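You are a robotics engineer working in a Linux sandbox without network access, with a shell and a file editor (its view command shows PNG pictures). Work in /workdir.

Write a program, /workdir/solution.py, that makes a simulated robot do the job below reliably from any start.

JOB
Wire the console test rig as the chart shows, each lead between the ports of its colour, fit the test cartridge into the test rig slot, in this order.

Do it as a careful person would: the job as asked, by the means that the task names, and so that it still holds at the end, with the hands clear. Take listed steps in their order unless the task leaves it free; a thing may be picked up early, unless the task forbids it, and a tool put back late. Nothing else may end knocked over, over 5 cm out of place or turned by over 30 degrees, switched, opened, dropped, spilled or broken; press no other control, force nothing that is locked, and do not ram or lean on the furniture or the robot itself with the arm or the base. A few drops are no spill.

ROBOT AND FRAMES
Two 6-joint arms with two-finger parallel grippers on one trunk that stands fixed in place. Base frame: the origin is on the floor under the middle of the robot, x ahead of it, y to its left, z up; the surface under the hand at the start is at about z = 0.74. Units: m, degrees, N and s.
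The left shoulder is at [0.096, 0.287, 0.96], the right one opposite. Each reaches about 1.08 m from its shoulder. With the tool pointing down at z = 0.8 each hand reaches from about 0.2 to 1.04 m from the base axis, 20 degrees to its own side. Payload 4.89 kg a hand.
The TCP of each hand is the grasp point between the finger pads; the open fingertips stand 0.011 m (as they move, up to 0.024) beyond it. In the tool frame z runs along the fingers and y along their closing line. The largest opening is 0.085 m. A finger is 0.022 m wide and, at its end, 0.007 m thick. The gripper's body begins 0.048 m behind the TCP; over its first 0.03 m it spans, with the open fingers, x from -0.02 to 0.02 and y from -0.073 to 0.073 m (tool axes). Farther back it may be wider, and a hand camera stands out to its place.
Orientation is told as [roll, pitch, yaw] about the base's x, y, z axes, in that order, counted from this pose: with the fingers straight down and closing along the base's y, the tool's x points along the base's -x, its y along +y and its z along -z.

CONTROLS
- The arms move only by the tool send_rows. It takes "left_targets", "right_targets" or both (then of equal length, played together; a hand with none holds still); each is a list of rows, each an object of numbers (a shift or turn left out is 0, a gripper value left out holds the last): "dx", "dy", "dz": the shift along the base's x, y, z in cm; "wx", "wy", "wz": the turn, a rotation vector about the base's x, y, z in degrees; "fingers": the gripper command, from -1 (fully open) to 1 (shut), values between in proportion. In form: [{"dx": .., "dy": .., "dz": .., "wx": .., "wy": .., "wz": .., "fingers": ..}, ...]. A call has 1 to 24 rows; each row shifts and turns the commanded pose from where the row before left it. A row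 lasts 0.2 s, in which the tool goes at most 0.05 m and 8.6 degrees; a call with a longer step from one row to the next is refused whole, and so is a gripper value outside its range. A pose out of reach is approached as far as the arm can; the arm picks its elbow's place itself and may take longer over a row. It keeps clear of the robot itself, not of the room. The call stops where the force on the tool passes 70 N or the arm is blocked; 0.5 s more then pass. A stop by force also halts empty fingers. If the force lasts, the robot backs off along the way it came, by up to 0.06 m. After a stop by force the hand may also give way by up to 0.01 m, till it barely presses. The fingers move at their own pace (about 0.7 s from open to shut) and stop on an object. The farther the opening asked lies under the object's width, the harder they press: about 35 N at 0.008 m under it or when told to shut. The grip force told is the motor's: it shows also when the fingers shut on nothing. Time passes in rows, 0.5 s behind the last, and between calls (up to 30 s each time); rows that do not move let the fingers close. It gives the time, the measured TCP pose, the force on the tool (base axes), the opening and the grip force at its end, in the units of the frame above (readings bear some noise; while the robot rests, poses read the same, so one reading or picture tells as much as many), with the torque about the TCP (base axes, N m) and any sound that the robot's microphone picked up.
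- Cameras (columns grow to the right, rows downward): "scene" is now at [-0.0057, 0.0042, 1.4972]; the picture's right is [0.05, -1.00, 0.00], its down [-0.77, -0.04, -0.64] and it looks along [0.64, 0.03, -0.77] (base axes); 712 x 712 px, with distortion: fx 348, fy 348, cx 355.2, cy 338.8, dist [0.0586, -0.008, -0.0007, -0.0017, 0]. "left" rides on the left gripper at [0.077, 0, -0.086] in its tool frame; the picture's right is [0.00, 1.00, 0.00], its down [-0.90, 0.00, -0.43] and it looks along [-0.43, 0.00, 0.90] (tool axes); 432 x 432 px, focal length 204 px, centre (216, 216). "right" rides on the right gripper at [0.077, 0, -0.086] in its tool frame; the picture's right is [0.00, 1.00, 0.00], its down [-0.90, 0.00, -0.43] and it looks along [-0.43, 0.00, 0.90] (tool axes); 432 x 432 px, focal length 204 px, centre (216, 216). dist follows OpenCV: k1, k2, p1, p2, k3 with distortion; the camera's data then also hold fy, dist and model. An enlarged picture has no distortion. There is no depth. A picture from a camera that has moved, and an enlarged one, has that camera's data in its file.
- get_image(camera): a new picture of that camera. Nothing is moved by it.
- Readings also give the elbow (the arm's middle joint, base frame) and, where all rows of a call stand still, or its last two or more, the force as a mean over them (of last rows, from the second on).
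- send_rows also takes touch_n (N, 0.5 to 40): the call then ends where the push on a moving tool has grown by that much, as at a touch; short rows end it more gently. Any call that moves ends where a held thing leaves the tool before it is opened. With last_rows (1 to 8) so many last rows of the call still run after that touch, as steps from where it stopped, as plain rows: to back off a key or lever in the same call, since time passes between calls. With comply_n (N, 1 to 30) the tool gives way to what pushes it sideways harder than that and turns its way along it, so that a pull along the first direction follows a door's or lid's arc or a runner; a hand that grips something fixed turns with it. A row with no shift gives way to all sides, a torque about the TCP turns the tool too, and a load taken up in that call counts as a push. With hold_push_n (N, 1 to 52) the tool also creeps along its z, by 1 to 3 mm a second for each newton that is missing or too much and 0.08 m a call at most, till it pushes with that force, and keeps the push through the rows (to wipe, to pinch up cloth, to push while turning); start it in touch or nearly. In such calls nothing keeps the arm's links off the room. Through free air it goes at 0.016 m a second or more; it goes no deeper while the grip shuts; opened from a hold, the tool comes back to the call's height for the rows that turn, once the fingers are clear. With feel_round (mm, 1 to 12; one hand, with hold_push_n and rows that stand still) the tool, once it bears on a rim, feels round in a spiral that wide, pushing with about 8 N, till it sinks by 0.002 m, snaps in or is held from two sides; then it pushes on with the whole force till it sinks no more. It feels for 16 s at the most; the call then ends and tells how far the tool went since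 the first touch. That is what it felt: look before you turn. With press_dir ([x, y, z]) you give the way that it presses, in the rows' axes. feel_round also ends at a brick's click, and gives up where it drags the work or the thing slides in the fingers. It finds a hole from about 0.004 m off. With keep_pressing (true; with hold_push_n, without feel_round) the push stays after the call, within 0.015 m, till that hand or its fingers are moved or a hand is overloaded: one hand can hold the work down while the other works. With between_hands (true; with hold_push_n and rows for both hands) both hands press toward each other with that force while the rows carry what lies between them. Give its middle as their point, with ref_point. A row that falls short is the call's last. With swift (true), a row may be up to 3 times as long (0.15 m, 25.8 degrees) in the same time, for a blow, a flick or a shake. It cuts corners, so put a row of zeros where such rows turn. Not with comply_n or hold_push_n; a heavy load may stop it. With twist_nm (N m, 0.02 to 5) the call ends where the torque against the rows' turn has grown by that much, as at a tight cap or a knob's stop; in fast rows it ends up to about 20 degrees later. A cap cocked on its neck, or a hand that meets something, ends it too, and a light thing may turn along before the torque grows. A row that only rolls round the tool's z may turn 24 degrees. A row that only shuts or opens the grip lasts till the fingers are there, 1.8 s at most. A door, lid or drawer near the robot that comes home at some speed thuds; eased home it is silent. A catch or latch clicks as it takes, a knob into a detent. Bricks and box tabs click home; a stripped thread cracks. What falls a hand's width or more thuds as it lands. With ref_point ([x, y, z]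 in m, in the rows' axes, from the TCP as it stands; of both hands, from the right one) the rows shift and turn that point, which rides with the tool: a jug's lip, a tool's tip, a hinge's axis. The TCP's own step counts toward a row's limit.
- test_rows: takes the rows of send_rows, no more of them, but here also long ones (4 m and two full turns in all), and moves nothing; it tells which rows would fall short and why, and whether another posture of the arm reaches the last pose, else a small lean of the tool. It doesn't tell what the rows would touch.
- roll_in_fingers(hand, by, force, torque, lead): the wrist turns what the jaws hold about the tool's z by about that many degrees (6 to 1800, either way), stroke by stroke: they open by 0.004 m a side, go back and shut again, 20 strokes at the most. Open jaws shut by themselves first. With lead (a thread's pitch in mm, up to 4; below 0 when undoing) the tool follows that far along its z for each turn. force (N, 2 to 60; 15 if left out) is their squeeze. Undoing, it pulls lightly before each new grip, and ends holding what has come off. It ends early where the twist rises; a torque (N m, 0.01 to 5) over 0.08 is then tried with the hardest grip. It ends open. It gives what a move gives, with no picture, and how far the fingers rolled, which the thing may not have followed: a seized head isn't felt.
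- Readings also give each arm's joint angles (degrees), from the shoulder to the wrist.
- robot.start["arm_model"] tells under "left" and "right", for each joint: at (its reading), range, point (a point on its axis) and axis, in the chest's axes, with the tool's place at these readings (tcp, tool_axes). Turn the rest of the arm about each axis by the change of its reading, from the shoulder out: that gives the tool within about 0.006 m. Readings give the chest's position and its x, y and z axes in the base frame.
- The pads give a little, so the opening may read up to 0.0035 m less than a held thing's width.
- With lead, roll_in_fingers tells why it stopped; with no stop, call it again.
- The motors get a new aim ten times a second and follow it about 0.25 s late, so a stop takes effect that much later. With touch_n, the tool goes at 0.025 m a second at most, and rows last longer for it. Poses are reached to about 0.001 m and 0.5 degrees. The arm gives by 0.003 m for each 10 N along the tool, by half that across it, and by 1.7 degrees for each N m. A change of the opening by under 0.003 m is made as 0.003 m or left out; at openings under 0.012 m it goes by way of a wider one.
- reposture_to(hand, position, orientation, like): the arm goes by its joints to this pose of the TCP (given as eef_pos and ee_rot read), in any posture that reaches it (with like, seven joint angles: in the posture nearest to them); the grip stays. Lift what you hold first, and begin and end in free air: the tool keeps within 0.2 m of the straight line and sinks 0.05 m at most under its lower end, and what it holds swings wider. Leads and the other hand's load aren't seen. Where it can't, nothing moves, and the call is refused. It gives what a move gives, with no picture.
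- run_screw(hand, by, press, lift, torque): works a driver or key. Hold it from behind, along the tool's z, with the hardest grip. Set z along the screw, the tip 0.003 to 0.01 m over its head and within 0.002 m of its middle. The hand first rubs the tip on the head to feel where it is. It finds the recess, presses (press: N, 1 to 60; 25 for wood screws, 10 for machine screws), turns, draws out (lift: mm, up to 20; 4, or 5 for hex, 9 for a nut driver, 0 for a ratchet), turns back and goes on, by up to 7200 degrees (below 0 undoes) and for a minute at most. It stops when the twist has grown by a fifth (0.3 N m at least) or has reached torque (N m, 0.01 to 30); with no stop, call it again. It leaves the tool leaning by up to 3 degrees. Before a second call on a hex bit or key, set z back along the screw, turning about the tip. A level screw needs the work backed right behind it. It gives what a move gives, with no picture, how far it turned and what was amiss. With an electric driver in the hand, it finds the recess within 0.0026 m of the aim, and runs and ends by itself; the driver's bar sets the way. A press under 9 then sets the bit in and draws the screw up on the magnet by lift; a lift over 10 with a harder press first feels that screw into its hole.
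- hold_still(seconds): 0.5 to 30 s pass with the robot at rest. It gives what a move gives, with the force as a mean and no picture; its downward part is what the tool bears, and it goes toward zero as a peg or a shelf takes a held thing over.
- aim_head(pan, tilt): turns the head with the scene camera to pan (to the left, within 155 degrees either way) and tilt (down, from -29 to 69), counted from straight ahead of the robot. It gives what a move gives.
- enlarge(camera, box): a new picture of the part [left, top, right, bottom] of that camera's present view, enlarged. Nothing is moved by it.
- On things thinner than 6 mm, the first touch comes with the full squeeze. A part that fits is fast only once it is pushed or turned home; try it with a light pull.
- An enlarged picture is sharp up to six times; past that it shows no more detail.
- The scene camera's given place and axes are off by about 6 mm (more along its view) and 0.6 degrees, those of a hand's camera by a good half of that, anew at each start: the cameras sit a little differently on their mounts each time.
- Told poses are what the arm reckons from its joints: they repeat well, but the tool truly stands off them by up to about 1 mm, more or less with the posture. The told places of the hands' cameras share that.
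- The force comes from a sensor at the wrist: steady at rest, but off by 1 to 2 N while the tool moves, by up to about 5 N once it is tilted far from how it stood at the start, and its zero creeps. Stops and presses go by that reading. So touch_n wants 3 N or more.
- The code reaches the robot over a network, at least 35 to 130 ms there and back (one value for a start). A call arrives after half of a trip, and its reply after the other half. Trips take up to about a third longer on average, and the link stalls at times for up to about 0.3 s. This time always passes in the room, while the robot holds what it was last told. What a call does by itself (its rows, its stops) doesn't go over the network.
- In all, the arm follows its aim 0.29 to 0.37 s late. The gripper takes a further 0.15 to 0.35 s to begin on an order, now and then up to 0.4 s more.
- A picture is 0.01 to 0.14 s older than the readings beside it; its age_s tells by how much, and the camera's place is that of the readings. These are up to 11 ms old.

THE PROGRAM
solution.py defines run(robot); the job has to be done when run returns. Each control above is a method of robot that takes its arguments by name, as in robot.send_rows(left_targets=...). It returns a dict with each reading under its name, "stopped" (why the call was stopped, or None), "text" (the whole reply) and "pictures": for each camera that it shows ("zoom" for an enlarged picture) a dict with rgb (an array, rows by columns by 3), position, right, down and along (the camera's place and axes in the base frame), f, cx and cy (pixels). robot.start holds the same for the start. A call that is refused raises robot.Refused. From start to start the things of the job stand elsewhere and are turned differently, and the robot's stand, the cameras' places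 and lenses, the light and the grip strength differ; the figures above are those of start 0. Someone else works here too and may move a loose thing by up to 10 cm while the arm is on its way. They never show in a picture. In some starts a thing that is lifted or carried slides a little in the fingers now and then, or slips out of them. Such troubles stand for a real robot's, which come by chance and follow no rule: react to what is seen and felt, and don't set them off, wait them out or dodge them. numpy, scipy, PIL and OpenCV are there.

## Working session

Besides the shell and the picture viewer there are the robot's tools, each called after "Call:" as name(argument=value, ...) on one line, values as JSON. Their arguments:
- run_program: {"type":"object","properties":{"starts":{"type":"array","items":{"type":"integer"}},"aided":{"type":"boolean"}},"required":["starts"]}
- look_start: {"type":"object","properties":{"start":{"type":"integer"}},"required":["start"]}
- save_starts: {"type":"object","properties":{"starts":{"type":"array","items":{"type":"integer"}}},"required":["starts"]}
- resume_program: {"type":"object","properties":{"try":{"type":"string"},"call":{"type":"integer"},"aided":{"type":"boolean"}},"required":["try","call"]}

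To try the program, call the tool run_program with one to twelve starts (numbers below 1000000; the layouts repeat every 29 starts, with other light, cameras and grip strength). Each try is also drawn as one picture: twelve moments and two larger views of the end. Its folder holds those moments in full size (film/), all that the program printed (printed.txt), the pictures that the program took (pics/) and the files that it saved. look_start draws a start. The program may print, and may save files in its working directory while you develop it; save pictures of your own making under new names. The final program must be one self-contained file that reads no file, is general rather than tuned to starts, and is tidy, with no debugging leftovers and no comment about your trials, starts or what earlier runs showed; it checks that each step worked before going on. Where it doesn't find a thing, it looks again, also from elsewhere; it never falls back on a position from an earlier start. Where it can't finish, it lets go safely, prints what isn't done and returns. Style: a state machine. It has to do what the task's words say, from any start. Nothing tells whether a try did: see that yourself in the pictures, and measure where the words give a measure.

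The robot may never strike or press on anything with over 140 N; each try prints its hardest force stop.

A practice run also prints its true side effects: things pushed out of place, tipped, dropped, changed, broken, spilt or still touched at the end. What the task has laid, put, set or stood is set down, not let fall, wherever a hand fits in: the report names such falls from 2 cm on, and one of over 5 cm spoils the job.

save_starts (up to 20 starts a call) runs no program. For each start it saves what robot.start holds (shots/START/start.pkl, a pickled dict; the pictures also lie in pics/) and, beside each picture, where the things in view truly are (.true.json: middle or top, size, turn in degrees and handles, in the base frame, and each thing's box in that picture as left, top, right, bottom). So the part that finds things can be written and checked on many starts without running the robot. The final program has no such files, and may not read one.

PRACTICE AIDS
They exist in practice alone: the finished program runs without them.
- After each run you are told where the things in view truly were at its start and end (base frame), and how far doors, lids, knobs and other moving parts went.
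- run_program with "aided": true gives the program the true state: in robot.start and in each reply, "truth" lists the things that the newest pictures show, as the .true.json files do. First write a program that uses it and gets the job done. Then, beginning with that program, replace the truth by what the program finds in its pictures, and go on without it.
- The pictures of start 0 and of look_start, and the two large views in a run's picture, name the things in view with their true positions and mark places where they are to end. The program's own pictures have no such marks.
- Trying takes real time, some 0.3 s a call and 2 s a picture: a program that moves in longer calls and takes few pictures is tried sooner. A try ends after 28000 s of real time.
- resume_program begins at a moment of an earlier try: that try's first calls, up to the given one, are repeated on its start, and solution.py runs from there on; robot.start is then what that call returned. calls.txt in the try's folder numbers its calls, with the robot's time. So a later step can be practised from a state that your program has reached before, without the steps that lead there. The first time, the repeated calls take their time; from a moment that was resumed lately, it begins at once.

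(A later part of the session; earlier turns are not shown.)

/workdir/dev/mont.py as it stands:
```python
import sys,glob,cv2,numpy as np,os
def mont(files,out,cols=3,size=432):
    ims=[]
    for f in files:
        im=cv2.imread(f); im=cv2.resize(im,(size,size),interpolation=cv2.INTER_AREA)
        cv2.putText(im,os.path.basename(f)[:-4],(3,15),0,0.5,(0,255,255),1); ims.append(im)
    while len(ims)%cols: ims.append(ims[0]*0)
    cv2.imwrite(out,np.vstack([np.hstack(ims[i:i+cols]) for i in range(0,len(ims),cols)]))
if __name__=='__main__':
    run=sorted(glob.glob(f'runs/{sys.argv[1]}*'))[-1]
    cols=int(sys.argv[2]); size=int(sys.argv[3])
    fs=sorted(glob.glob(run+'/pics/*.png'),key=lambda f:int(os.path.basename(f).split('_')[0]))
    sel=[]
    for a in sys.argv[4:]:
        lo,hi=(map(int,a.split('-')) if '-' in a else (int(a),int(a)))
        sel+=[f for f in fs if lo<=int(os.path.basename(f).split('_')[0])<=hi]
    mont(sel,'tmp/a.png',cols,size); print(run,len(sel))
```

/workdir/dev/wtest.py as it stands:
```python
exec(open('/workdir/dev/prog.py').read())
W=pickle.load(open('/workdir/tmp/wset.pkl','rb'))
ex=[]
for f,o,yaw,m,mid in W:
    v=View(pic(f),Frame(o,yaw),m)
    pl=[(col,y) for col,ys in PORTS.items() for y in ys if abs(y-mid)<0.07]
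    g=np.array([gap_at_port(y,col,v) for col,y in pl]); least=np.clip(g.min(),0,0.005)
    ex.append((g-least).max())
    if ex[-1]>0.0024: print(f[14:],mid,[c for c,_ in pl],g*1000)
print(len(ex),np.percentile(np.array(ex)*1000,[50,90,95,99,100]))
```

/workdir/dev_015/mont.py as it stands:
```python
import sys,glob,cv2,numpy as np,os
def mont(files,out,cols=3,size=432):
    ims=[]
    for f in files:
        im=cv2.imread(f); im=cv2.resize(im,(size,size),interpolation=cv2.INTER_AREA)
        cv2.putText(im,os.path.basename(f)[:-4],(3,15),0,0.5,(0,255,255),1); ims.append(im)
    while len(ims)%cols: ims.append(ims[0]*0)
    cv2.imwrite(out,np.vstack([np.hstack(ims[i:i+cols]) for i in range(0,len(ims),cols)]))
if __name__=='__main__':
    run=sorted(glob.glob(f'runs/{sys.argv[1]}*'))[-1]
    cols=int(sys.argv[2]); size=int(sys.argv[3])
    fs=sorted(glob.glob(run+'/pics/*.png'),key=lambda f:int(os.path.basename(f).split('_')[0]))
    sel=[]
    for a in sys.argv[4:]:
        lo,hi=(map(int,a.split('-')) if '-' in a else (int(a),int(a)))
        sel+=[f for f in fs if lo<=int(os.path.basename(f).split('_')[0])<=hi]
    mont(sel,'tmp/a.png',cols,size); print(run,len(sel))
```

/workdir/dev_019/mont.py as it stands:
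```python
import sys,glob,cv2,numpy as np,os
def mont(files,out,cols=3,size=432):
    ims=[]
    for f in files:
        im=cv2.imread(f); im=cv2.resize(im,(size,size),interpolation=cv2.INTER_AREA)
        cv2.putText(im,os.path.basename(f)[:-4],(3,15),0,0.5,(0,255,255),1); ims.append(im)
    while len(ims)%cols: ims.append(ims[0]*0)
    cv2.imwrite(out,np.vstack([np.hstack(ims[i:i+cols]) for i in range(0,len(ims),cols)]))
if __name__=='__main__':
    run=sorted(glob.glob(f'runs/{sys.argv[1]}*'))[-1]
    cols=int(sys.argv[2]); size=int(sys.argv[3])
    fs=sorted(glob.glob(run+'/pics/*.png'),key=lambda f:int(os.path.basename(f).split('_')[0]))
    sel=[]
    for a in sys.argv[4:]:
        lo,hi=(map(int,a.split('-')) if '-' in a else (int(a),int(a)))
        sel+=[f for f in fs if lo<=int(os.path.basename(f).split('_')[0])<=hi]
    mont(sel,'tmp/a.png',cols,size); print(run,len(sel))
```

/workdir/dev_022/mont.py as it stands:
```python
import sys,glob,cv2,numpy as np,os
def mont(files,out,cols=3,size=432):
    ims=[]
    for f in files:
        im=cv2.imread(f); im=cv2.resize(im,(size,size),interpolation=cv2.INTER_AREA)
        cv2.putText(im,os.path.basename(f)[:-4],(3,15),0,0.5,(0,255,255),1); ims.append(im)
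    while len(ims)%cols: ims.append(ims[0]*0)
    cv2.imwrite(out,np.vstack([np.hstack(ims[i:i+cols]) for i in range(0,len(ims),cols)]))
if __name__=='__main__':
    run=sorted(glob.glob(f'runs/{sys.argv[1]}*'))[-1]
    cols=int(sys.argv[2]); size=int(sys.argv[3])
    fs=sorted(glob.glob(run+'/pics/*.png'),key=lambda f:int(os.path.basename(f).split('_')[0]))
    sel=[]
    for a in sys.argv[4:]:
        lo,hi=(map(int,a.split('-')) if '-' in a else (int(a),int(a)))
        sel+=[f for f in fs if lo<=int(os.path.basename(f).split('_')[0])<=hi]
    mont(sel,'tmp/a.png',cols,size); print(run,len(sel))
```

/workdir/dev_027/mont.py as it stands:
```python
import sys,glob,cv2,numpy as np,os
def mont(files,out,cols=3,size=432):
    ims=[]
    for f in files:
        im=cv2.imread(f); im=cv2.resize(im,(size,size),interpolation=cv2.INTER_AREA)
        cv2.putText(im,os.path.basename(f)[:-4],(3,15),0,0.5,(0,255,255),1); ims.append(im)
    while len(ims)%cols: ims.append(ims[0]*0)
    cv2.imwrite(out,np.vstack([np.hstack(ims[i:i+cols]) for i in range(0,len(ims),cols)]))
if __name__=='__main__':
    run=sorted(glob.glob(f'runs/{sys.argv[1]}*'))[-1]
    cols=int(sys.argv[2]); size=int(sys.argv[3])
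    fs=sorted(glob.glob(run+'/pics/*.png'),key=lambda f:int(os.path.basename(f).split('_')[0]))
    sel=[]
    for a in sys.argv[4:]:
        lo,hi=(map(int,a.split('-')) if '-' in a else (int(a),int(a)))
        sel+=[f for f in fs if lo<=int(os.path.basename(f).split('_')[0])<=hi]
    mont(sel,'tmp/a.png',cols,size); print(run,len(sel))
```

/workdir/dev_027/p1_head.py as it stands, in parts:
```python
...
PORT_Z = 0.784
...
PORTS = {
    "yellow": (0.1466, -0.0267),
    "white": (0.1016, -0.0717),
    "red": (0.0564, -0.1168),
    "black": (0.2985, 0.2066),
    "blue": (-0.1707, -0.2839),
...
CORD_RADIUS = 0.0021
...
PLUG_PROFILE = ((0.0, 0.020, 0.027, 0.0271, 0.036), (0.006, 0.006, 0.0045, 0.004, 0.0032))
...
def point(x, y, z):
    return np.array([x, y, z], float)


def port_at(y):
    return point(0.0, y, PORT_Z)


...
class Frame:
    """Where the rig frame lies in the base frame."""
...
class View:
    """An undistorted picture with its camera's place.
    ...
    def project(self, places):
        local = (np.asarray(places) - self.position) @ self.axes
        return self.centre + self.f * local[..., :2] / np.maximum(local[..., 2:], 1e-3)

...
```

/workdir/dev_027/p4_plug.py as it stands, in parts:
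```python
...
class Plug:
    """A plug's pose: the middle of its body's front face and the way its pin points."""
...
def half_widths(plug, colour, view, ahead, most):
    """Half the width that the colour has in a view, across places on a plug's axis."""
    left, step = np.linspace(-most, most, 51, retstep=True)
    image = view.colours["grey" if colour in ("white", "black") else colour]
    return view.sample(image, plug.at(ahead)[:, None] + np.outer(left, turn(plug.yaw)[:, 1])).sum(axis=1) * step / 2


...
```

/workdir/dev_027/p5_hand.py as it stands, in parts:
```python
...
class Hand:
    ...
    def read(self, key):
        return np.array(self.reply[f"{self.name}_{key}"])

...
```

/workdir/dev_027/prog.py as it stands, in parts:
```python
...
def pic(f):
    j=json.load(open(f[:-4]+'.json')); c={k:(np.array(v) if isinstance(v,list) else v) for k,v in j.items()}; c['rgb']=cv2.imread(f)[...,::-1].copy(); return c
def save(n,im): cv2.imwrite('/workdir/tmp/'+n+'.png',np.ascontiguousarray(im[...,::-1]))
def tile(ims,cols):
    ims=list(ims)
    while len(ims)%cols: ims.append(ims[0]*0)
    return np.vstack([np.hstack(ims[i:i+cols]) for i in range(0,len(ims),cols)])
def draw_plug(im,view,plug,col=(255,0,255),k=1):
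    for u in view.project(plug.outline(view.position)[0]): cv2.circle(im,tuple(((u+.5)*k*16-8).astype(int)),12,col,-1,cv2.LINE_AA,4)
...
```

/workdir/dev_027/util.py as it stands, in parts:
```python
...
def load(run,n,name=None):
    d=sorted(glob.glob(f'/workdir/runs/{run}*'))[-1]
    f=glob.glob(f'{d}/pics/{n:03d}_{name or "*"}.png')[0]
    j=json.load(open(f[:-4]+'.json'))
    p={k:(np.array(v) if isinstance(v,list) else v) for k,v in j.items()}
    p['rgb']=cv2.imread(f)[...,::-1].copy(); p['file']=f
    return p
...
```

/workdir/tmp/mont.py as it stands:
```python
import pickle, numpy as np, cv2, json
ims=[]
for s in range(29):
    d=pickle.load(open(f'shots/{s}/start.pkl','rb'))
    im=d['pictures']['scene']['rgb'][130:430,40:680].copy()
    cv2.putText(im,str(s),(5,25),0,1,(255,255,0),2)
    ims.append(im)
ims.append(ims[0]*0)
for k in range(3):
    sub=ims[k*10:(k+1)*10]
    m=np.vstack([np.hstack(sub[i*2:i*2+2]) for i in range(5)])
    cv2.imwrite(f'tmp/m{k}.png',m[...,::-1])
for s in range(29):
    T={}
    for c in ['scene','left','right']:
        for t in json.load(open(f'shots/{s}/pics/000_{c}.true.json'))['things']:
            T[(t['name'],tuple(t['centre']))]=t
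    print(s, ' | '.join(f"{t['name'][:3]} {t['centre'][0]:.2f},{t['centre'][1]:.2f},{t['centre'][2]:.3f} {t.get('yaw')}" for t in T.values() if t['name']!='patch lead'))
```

View /workdir/tmp/a.png

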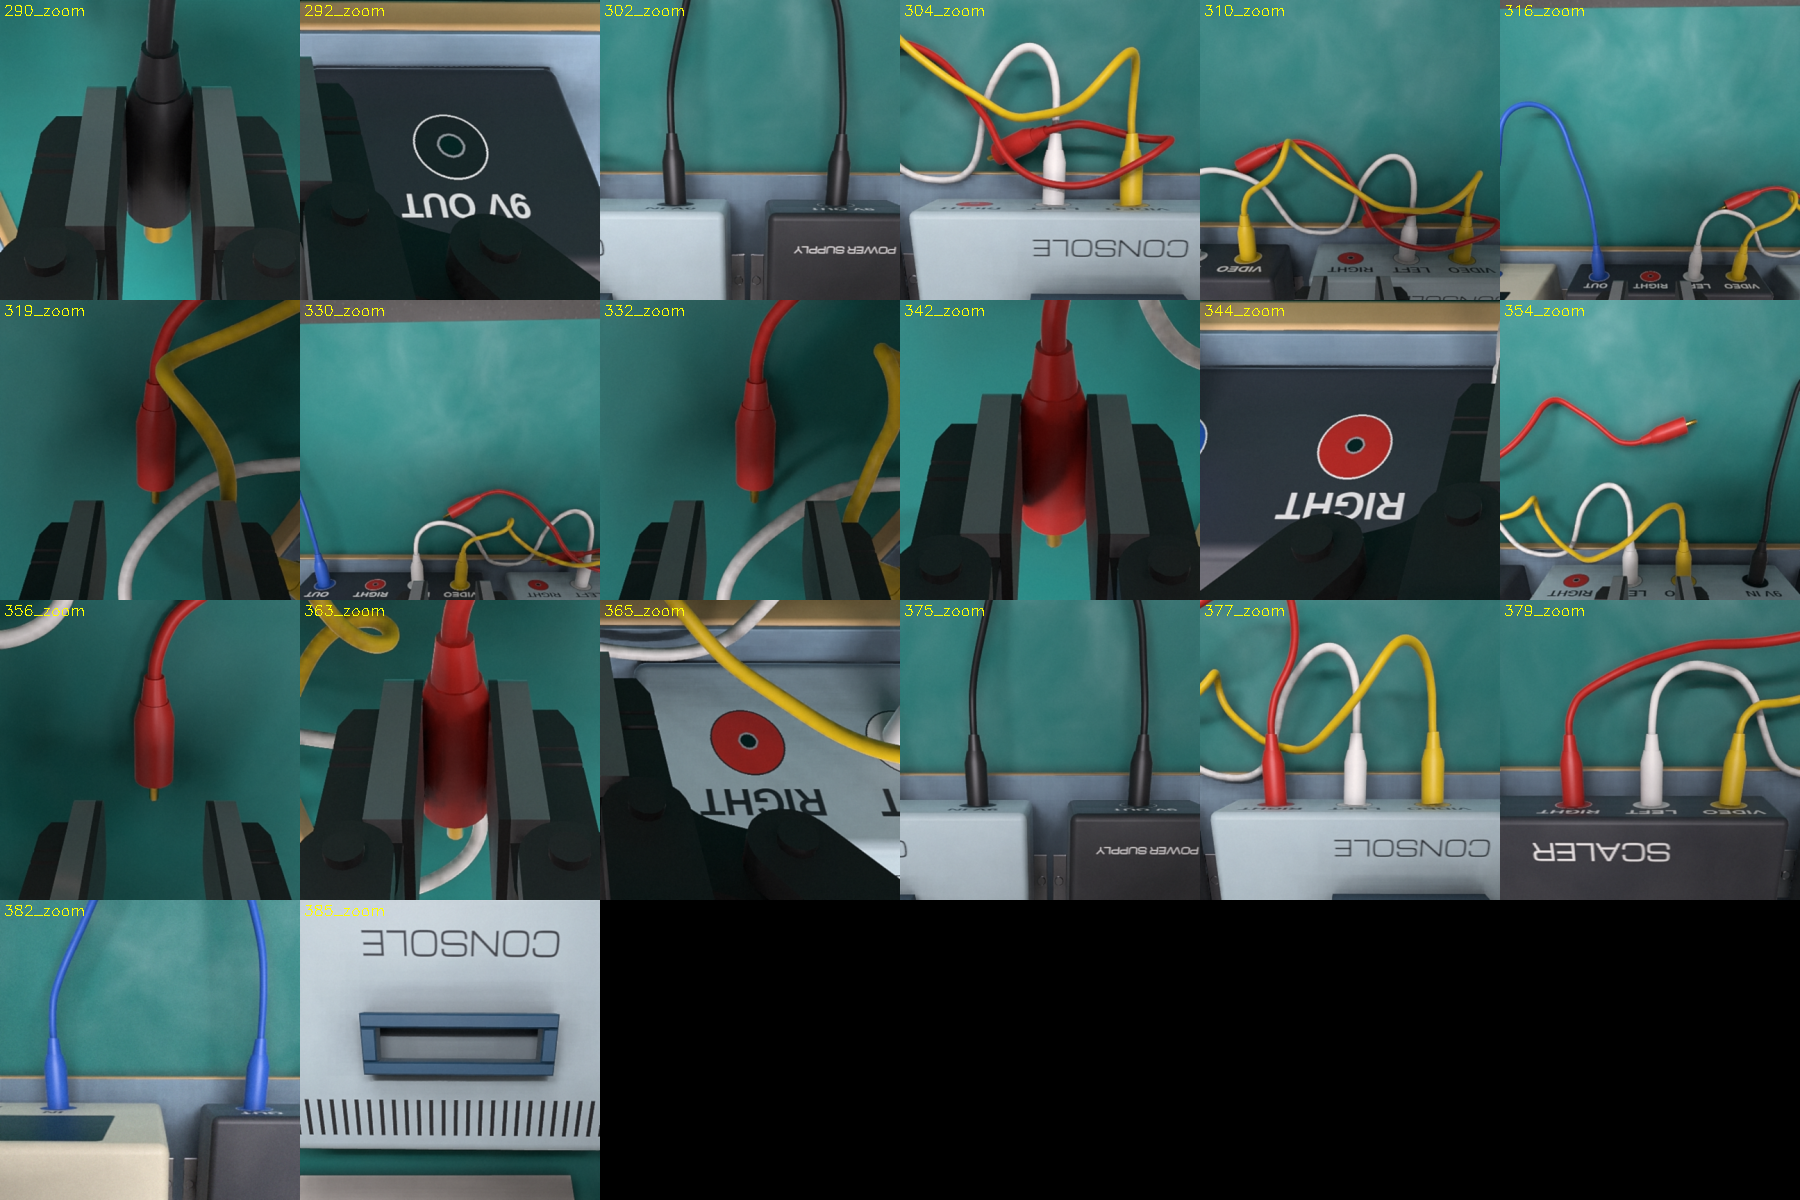

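```bash
cd /workdir && python3 dev/mont.py 028_start435 6 300 97-262; ls runs/028_start435/film
```

```text
runs/028_start435 33
00_0s.png
01_29s.png
02_56s.png
03_75s.png
04_121s.png
05_173s.png
06_249s.png
07_346s.png
08_419s.png
09_492s.png
10_581s.png
11_648s.png
```

View /workdir/tmp/a.png

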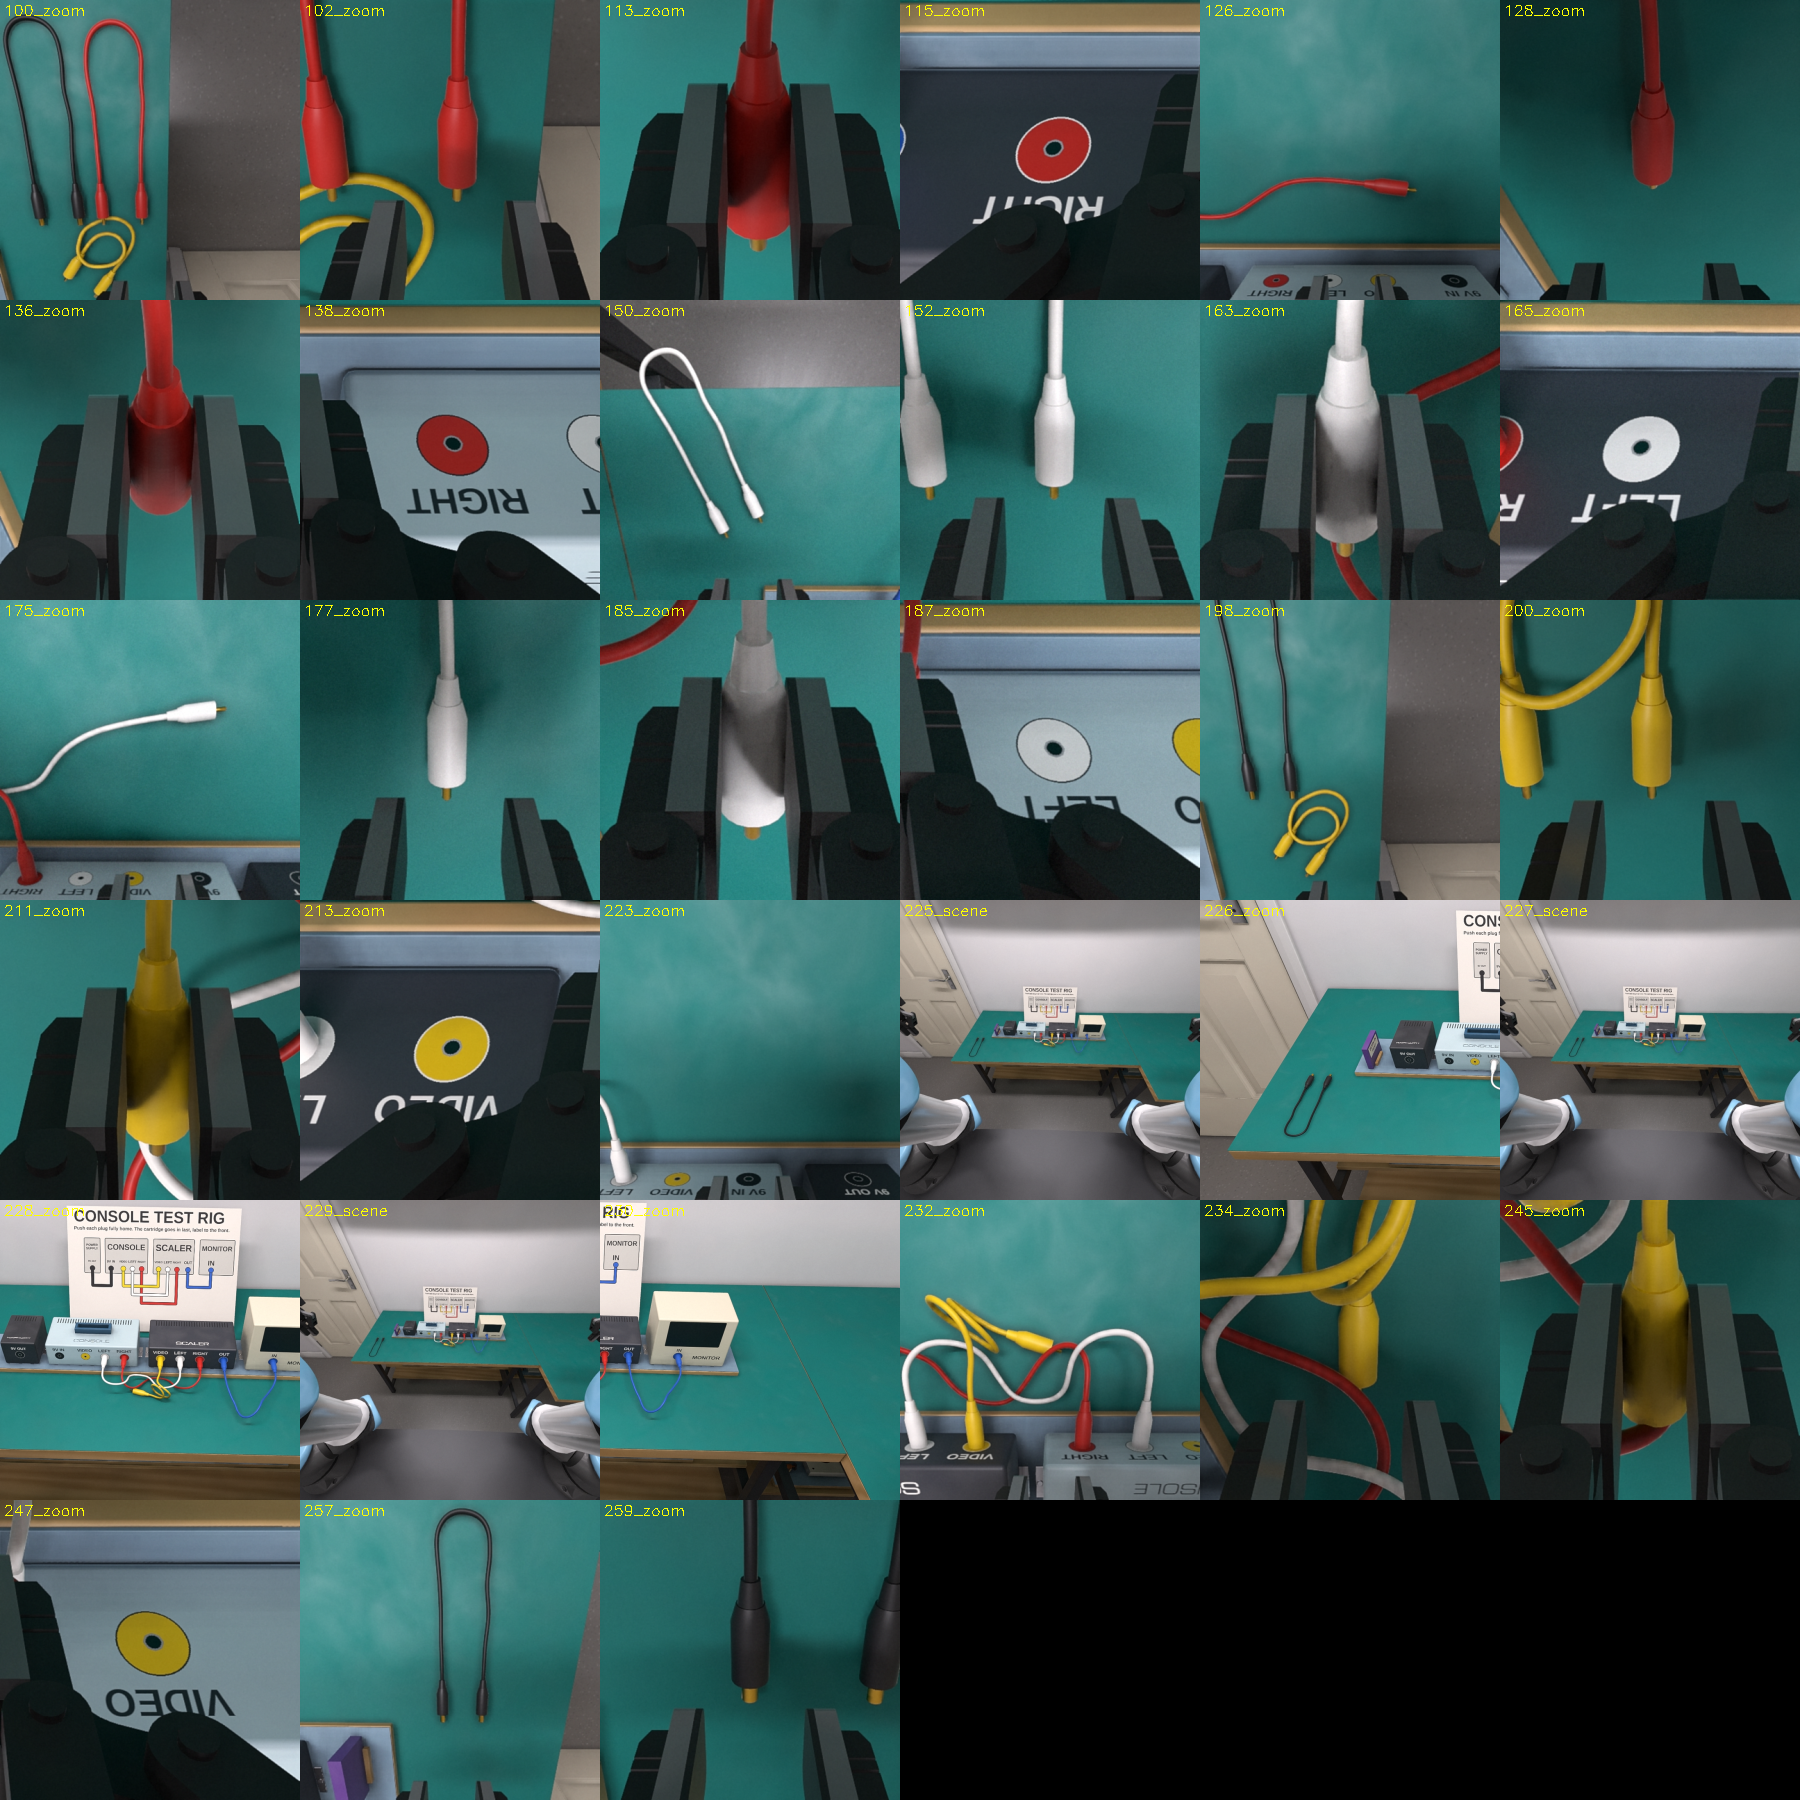

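```bash
cd /workdir
cat > dev/wtest2.py <<'E'
exec(open('/workdir/dev/prog.py').read())
W=pickle.load(open('/workdir/tmp/wset.pkl','rb'))
rng=np.random.default_rng(0)
behind=np.arange(0.016,0.060,0.0005)
COL=dict(yellow=(215,185,30),white=(225,228,230),red=(205,45,45))
def rows(y,col,v,dx=0):
    p=Plug(port_at(y)+dx*X,0.0)
    return {c:half_widths(p,c,v,-behind,0.008) for c in ('yellow','red','blue','white')}
D=[]
for f,o,yaw,m,mid in W:
    if 'start454' in f: continue
    c=pic(f); v=View(c,Frame(o,yaw),m)
    pl=[(col,y) for col,ys in PORTS.items() for y in ys if abs(y-mid)<0.07]
    for dx in (0,0.006,0.009): D.append((f,'real',dx,[(col,rows(y,col,v,dx)) for col,y in pl]))
    if len(pl)==3:
        for k in range(3):
            c2=dict(c); im=c['rgb'].copy()
            for _ in range(1+(k==2)):
                y0=pl[rng.integers(3)][1]; a=np.radians(rng.uniform(-50,50)); x0=-rng.uniform(0.01,0.05)
                t=np.linspace(-.06,.06,2)[:,None]; P=v.project(point(x0,y0,PORT_Z)+t*point(np.sin(a),np.cos(a),0))
                cv2.line(im,tuple(P[0].astype(int)),tuple(P[1].astype(int)),list(COL.values())[rng.integers(3)],int(round(0.0045*v.f/0.27)),cv2.LINE_AA)
            c2['rgb']=im; v2=View(c2,Frame(o,yaw),m)
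            for dx in (0,0.006): D.append((f,'cord',dx,[(col,rows(y,col,v2,dx)) for col,y in pl]))
pickle.dump(D,open('/workdir/tmp/wrows.pkl','wb'))
for f,kind,dx,R in D:
    if kind=='real' and dx==0 and (('475' in f and '295' in f) or ('435' in f and '304' in f) or '419/pics/3' in f):
        print(f)
        for col,r in R: print(col,(r['white' if col=='black' else col][::3]*1000).round(1))
E
time python3 dev/wtest2.py
```

```text
/workdir/runs/028_start435/pics/304_zoom.png
yellow [4.6 2.8 1.5 1.8 3.  4.5 5.5 5.1 4.3 3.9 3.8 3.6 3.5 3.2 2.2 2.2 2.2 2.2 2.1 2.1 2.2 2.2 2.1 2.2 2.1 2.1 2.  2.1 2.  2.1]
white [8.2 6.6 6.6 6.6 6.5 6.1 5.7 5.3 4.7 4.3 4.5 4.3 3.6 2.8 1.4 0.  1.  3.9 2.7 0.8 0.  1.  2.7 2.7 2.3 2.3 2.3 2.4 2.4 2.3]
red [0.  0.  0.  0.  0.  0.  0.  0.  0.  0.  0.  0.  0.  0.  0.  0.  0.2 0.6 1.1 1.7 2.3 2.6 2.5 1.8 1.1 0.  0.  0.  0.  0.9]
/workdir/runs/029_start475/pics/295_zoom.png
yellow [6.8 6.5 6.4 6.3 6.2 5.8 5.4 4.9 4.1 5.2 5.8 7.5 7.  5.6 3.  2.1 2.2 2.1 2.1 2.1 2.2 2.2 2.3 2.4 2.8 2.7 1.9 0.8 0.  0. ]
white [8.1 6.2 4.3 2.5 1.1 1.8 3.2 4.6 4.5 4.  3.8 3.5 3.4 3.1 2.2 2.1 2.2 2.2 2.2 2.1 2.2 2.2 2.2 2.2 2.3 2.3 2.3 2.3 2.3 2.5]
red [0.7 0.  0.  2.2 5.8 5.5 5.2 4.7 4.  3.7 3.5 3.3 3.1 2.7 1.9 1.9 1.9 1.9 1.6 1.  0.5 0.  0.  0.5 1.3 2.  1.9 2.  2.  2. ]
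real	0m10.474s
user	0m10.424s
sys	0m0.216s
```

```bash
cd /workdir && cat > dev/wtest3.py <<'E'
exec(open('/workdir/dev/prog.py').read())
D=pickle.load(open('/workdir/tmp/wrows.pkl','rb'))
behind=np.arange(0.016,0.060,0.0005); gaps=np.arange(-0.005,0.015,0.0005)
model=np.interp(behind-gaps[:,None],*PLUG_PROFILE,right=CORD_RADIUS)
def old(col,r):
    radii=r['white' if col=='black' else col][:68]
    if radii.mean()<CORD_RADIUS: return np.inf
    m=radii-model[:,:68]
    return gaps[abs(m-np.median(m,axis=1,keepdims=True)).sum(axis=1).argmin()]
def make(cap,n,offs,gone=0.0015,prior=0):
    def f(col,r):
        radii=r['white' if col=='black' else col][:n]
        if np.mean(radii[:44]>0.0028)<gone: return np.inf
        m=radii-model[:,:n]
        cost=np.min([np.minimum(abs(m-o),cap).mean(axis=1) for o in offs],axis=0)+prior*abs(gaps)
        return gaps[cost.argmin()]
    return f
def ev(name,f):
    out={}
    for file,kind,dx,R in D:
        if '435/pics/304' in file: 
            if kind=='real' and dx==0: g435=[f(c,r) for c,r in R]
            continue
        g=np.array([f(c,r) for c,r in R])
        if '475/pics/295' in file and kind=='real' and dx==0: g475=g
        if dx==0:
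            base=g; least=np.clip(g.min(),0,.005); out.setdefault((kind,0),[]).append((g-least).max()>0.004)
        else:
            for i in range(len(g)):
                h=base.copy(); h[i]=g[i]; out.setdefault((kind,dx),[]).append(h[i]-np.clip(h.min(),0,.005)>0.004)
    print(name,{k:round(float(np.mean(v)),3) for k,v in out.items()},np.array(g435)*1000,g475*1000)
ev('old',old)
for cap in (0.0005,0.0008,0.0012):
  for n in (68,80):
    for offs in ((0.0002,),(-0.0002,0.0001,0.0004,0.0007)):
      for prior in (0,0.006):
        ev(f'{cap} {n} {len(offs)} {prior}',make(cap,n,offs,0.15,prior))
E
python3 dev/wtest3.py
```

```text
old {('real', 0): 0.004, ('real', 0.006): 0.967, ('real', 0.009): 0.601, ('cord', 0): 0.161, ('cord', 0.006): 0.855} [14.   0.5  inf] [ 1.5 -3.5  8.5]
0.0005 68 1 0 {('real', 0): 0.004, ('real', 0.006): 0.981, ('real', 0.009): 0.997, ('cord', 0): 0.043, ('cord', 0.006): 0.957} [0.5 2.5 inf] [ 1.5 -0.  -0. ]
0.0005 68 1 0.006 {('real', 0): 0.004, ('real', 0.006): 0.957, ('real', 0.009): 0.971, ('cord', 0): 0.012, ('cord', 0.006): 0.909} [0.5 2.5 inf] [ 1. -0. -0.]
0.0005 68 4 0 {('real', 0): 0.004, ('real', 0.006): 0.997, ('real', 0.009): 1.0, ('cord', 0): 0.031, ('cord', 0.006): 0.983} [0.5 0.5 inf] [ 1.5 -0.   1. ]
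0.0005 68 4 0.006 {('real', 0): 0.004, ('real', 0.006): 0.996, ('real', 0.009): 0.994, ('cord', 0): 0.012, ('cord', 0.006): 0.956} [0.5 0.5 inf] [ 1.5 -0.   1. ]
0.0005 80 1 0 {('real', 0): 0.004, ('real', 0.006): 0.981, ('real', 0.009): 0.997, ('cord', 0): 0.043, ('cord', 0.006): 0.957} [0.5 2.5 inf] [ 1.5 -0.  -0. ]
0.0005 80 1 0.006 {('real', 0): 0.004, ('real', 0.006): 0.954, ('real', 0.009): 0.968, ('cord', 0): 0.01, ('cord', 0.006): 0.891} [0.5 2.5 inf] [ 1. -0. -0.]
0.0005 80 4 0 {('real', 0): 0.004, ('real', 0.006): 0.997, ('real', 0.009): 1.0, ('cord', 0): 0.029, ('cord', 0.006): 0.985} [0.5 0.5 inf] [ 1.5 -0.   1. ]
0.0005 80 4 0.006 {('real', 0): 0.004, ('real', 0.006): 0.993, ('real', 0.009): 0.994, ('cord', 0): 0.012, ('cord', 0.006): 0.948} [0.5 0.5 inf] [ 1.5 -0.   1. ]
0.0008 68 1 0 {('real', 0): 0.004, ('real', 0.006): 0.977, ('real', 0.009): 0.999, ('cord', 0): 0.038, ('cord', 0.006): 0.969} [0.5 2.5 inf] [ 1. -0. -0.]
0.0008 68 1 0.006 {('real', 0): 0.004, ('real', 0.006): 0.967, ('real', 0.009): 0.997, ('cord', 0): 0.017, ('cord', 0.006): 0.954} [0.5 2.5 inf] [ 1. -0. -0.]
0.0008 68 4 0 {('real', 0): 0.004, ('real', 0.006): 0.997, ('real', 0.009): 1.0, ('cord', 0): 0.038, ('cord', 0.006): 0.988} [0.5 0.5 inf] [ 1.5 -0.   0.5]
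0.0008 68 4 0.006 {('real', 0): 0.004, ('real', 0.006): 0.997, ('real', 0.009): 1.0, ('cord', 0): 0.019, ('cord', 0.006): 0.982} [0.5 0.5 inf] [ 1.5 -0.   0.5]
0.0008 80 1 0 {('real', 0): 0.004, ('real', 0.006): 0.977, ('real', 0.009): 0.999, ('cord', 0): 0.038, ('cord', 0.006): 0.969} [0.5 2.5 inf] [ 1. -0. -0.]
0.0008 80 1 0.006 {('real', 0): 0.004, ('real', 0.006): 0.967, ('real', 0.009): 0.997, ('cord', 0): 0.017, ('cord', 0.006): 0.954} [-0.   2.5  inf] [ 1. -0. -0.]
0.0008 80 4 0 {('real', 0): 0.004, ('real', 0.006): 0.996, ('real', 0.009): 1.0, ('cord', 0): 0.041, ('cord', 0.006): 0.99} [0.5 0.5 inf] [ 1.5 -0.   0.5]
0.0008 80 4 0.006 {('real', 0): 0.004, ('real', 0.006): 0.997, ('real', 0.009): 1.0, ('cord', 0): 0.017, ('cord', 0.006): 0.982} [0.5 0.5 inf] [ 1.5 -0.   0.5]
0.0012 68 1 0 {('real', 0): 0.004, ('real', 0.006): 0.977, ('real', 0.009): 0.999, ('cord', 0): 0.043, ('cord', 0.006): 0.965} [0.5 2.5 inf] [ 1. -0. -0.]
0.0012 68 1 0.006 {('real', 0): 0.004, ('real', 0.006): 0.967, ('real', 0.009): 0.999, ('cord', 0): 0.038, ('cord', 0.006): 0.961} [-0.   2.5  inf] [ 1. -0. -0.]
0.0012 68 4 0 {('real', 0): 0.004, ('real', 0.006): 0.997, ('real', 0.009): 1.0, ('cord', 0): 0.036, ('cord', 0.006): 0.986} [0.5 0.5 inf] [ 1.5 -0.   0.5]
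0.0012 68 4 0.006 {('real', 0): 0.004, ('real', 0.006): 0.997, ('real', 0.009): 1.0, ('cord', 0): 0.031, ('cord', 0.006): 0.981} [0.5 0.5 inf] [ 1.5 -0.   0.5]
0.0012 80 1 0 {('real', 0): 0.004, ('real', 0.006): 0.977, ('real', 0.009): 0.999, ('cord', 0): 0.043, ('cord', 0.006): 0.965} [0.5 2.5 inf] [ 1. -0. -0.]
0.0012 80 1 0.006 {('real', 0): 0.004, ('real', 0.006): 0.967, ('real', 0.009): 0.999, ('cord', 0): 0.034, ('cord', 0.006): 0.958} [-0.   2.5  inf] [ 1. -0. -0.]
0.0012 80 4 0 {('real', 0): 0.004, ('real', 0.006): 0.997, ('real', 0.009): 1.0, ('cord', 0): 0.041, ('cord', 0.006): 0.989} [0.5 1.5 inf] [ 1.5 -0.   0.5]
0.0012 80 4 0.006 {('real', 0): 0.004, ('real', 0.006): 0.997, ('real', 0.009): 1.0, ('cord', 0): 0.029, ('cord', 0.006): 0.984} [0.5 0.5 inf] [ 1.5 -0.   0.5]
```

```bash
cd /workdir && cat >> dev/wtest3.py <<'E'
print()
f=make(0.0008,68,(-0.0002,0.0001,0.0004,0.0007),0.15,0.006)
share=[]
for file,kind,dx,R in D:
    if dx==0:
        g=np.array([f(c,r) for c,r in R])
        sh=[np.mean(r['white' if c=='black' else c][:44]>0.0028) for c,r in R]
        if kind=='real': share+=sh
        if (g-np.clip(g.min(),0,.005)).max()>(0.0025 if kind=='real' else 0.004): print(file[14:],kind,g*1000,np.round(sh,2))
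print(np.percentile(share,[0,.2,1,5,50]))
E
python3 dev/wtest3.py | sed -n '/^$/,$p'
```

```text
021_start212/pics/363_zoom.png cord [10.5  1.   1. ] [1.   0.89 0.91]
027_start410/pics/295_zoom.png cord [0.5 0.5 6. ] [0.66 0.93 0.91]
028_start435/pics/304_zoom.png real [0.5 0.5 inf] [0.73 0.91 0.  ]
028_start435/pics/304_zoom.png cord [ 0.5 -1.   inf] [0.73 0.73 0.  ]
028_start435/pics/304_zoom.png cord [0.5 0.5 inf] [0.73 0.82 0.  ]
028_start435/pics/304_zoom.png cord [0.5 0.5 inf] [0.73 0.91 0.  ]
028_start441/pics/294_zoom.png cord [1.5 1.5 6. ] [0.93 0.95 0.93]
028_start441/pics/294_zoom.png cord [1.5 7.  1.5] [0.93 1.   0.91]
028_start452/pics/290_zoom.png cord [1. 1. 6.] [0.7  0.95 1.  ]
028_start453/pics/313_zoom.png real [11. 11.] [1. 1.]
029_start463/pics/290_zoom.png cord [6.5 0.5 1. ] [1.   0.93 0.89]
029_start463/pics/292_zoom.png cord [0.5 6.5 0.5] [0.93 1.   0.91]
029_start477/pics/301_zoom.png cord [1.  7.5 1. ] [0.91 0.93 0.91]
[0.     0.6591 0.7952 0.8409 0.9091]
```

```bash
cd /workdir && cat > tmp/t.py <<'E'
exec(open('/workdir/dev/prog.py').read())
W=pickle.load(open('/workdir/tmp/wset.pkl','rb'))
ims=[]
for f,o,yaw,m,mid in W:
    if '453' in f or '454' in f:
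        v=View(pic(f),Frame(o,yaw),m); im=v.rgb.copy(); print(f[14:],o,round(yaw,2),m)
        for col,ys in PORTS.items():
            for y in ys:
                if abs(y-mid)<.07: draw_plug(im,v,Plug(port_at(y),0.0))
        ims.append(im)
save('a',tile(ims,4))
E
python3 tmp/t.py
```

```text
028_start453/pics/313_zoom.png [ 0.7857 -0.0461  0.0005] 0.83 [ 0.001   0.0002 -0.0063  0.0027  0.0011 -0.0006]
028_start453/pics/315_zoom.png [ 0.7862 -0.0481  0.0013] 0.78 [ 0.0009  0.0032  0.0098 -0.0064 -0.004  -0.0004]
028_start453/pics/319_zoom.png [ 0.7857 -0.0461  0.0005] 0.83 [ 0.001   0.0002 -0.0063  0.0027  0.0011 -0.0006]
028_start453/pics/321_zoom.png [ 0.7857 -0.0461  0.0005] 0.83 [ 0.001   0.0002 -0.0063  0.0027  0.0011 -0.0006]
029_start454/pics/289_zoom.png [ 0.6916 -0.0098  0.    ] -4.23 [ 0.0005 -0.0024  0.0019  0.0038  0.0042 -0.0033]
029_start454/pics/291_zoom.png [ 0.6916 -0.0098  0.    ] -4.23 [ 0.0005 -0.0024  0.0019  0.0038  0.0042 -0.0033]
029_start454/pics/293_zoom.png [ 0.6916 -0.0098  0.    ] -4.23 [ 0.0005 -0.0024  0.0019  0.0038  0.0042 -0.0033]
029_start454/pics/296_zoom.png [ 0.6916 -0.0098  0.    ] -4.23 [ 0.0005 -0.0024  0.0019  0.0038  0.0042 -0.0033]
```

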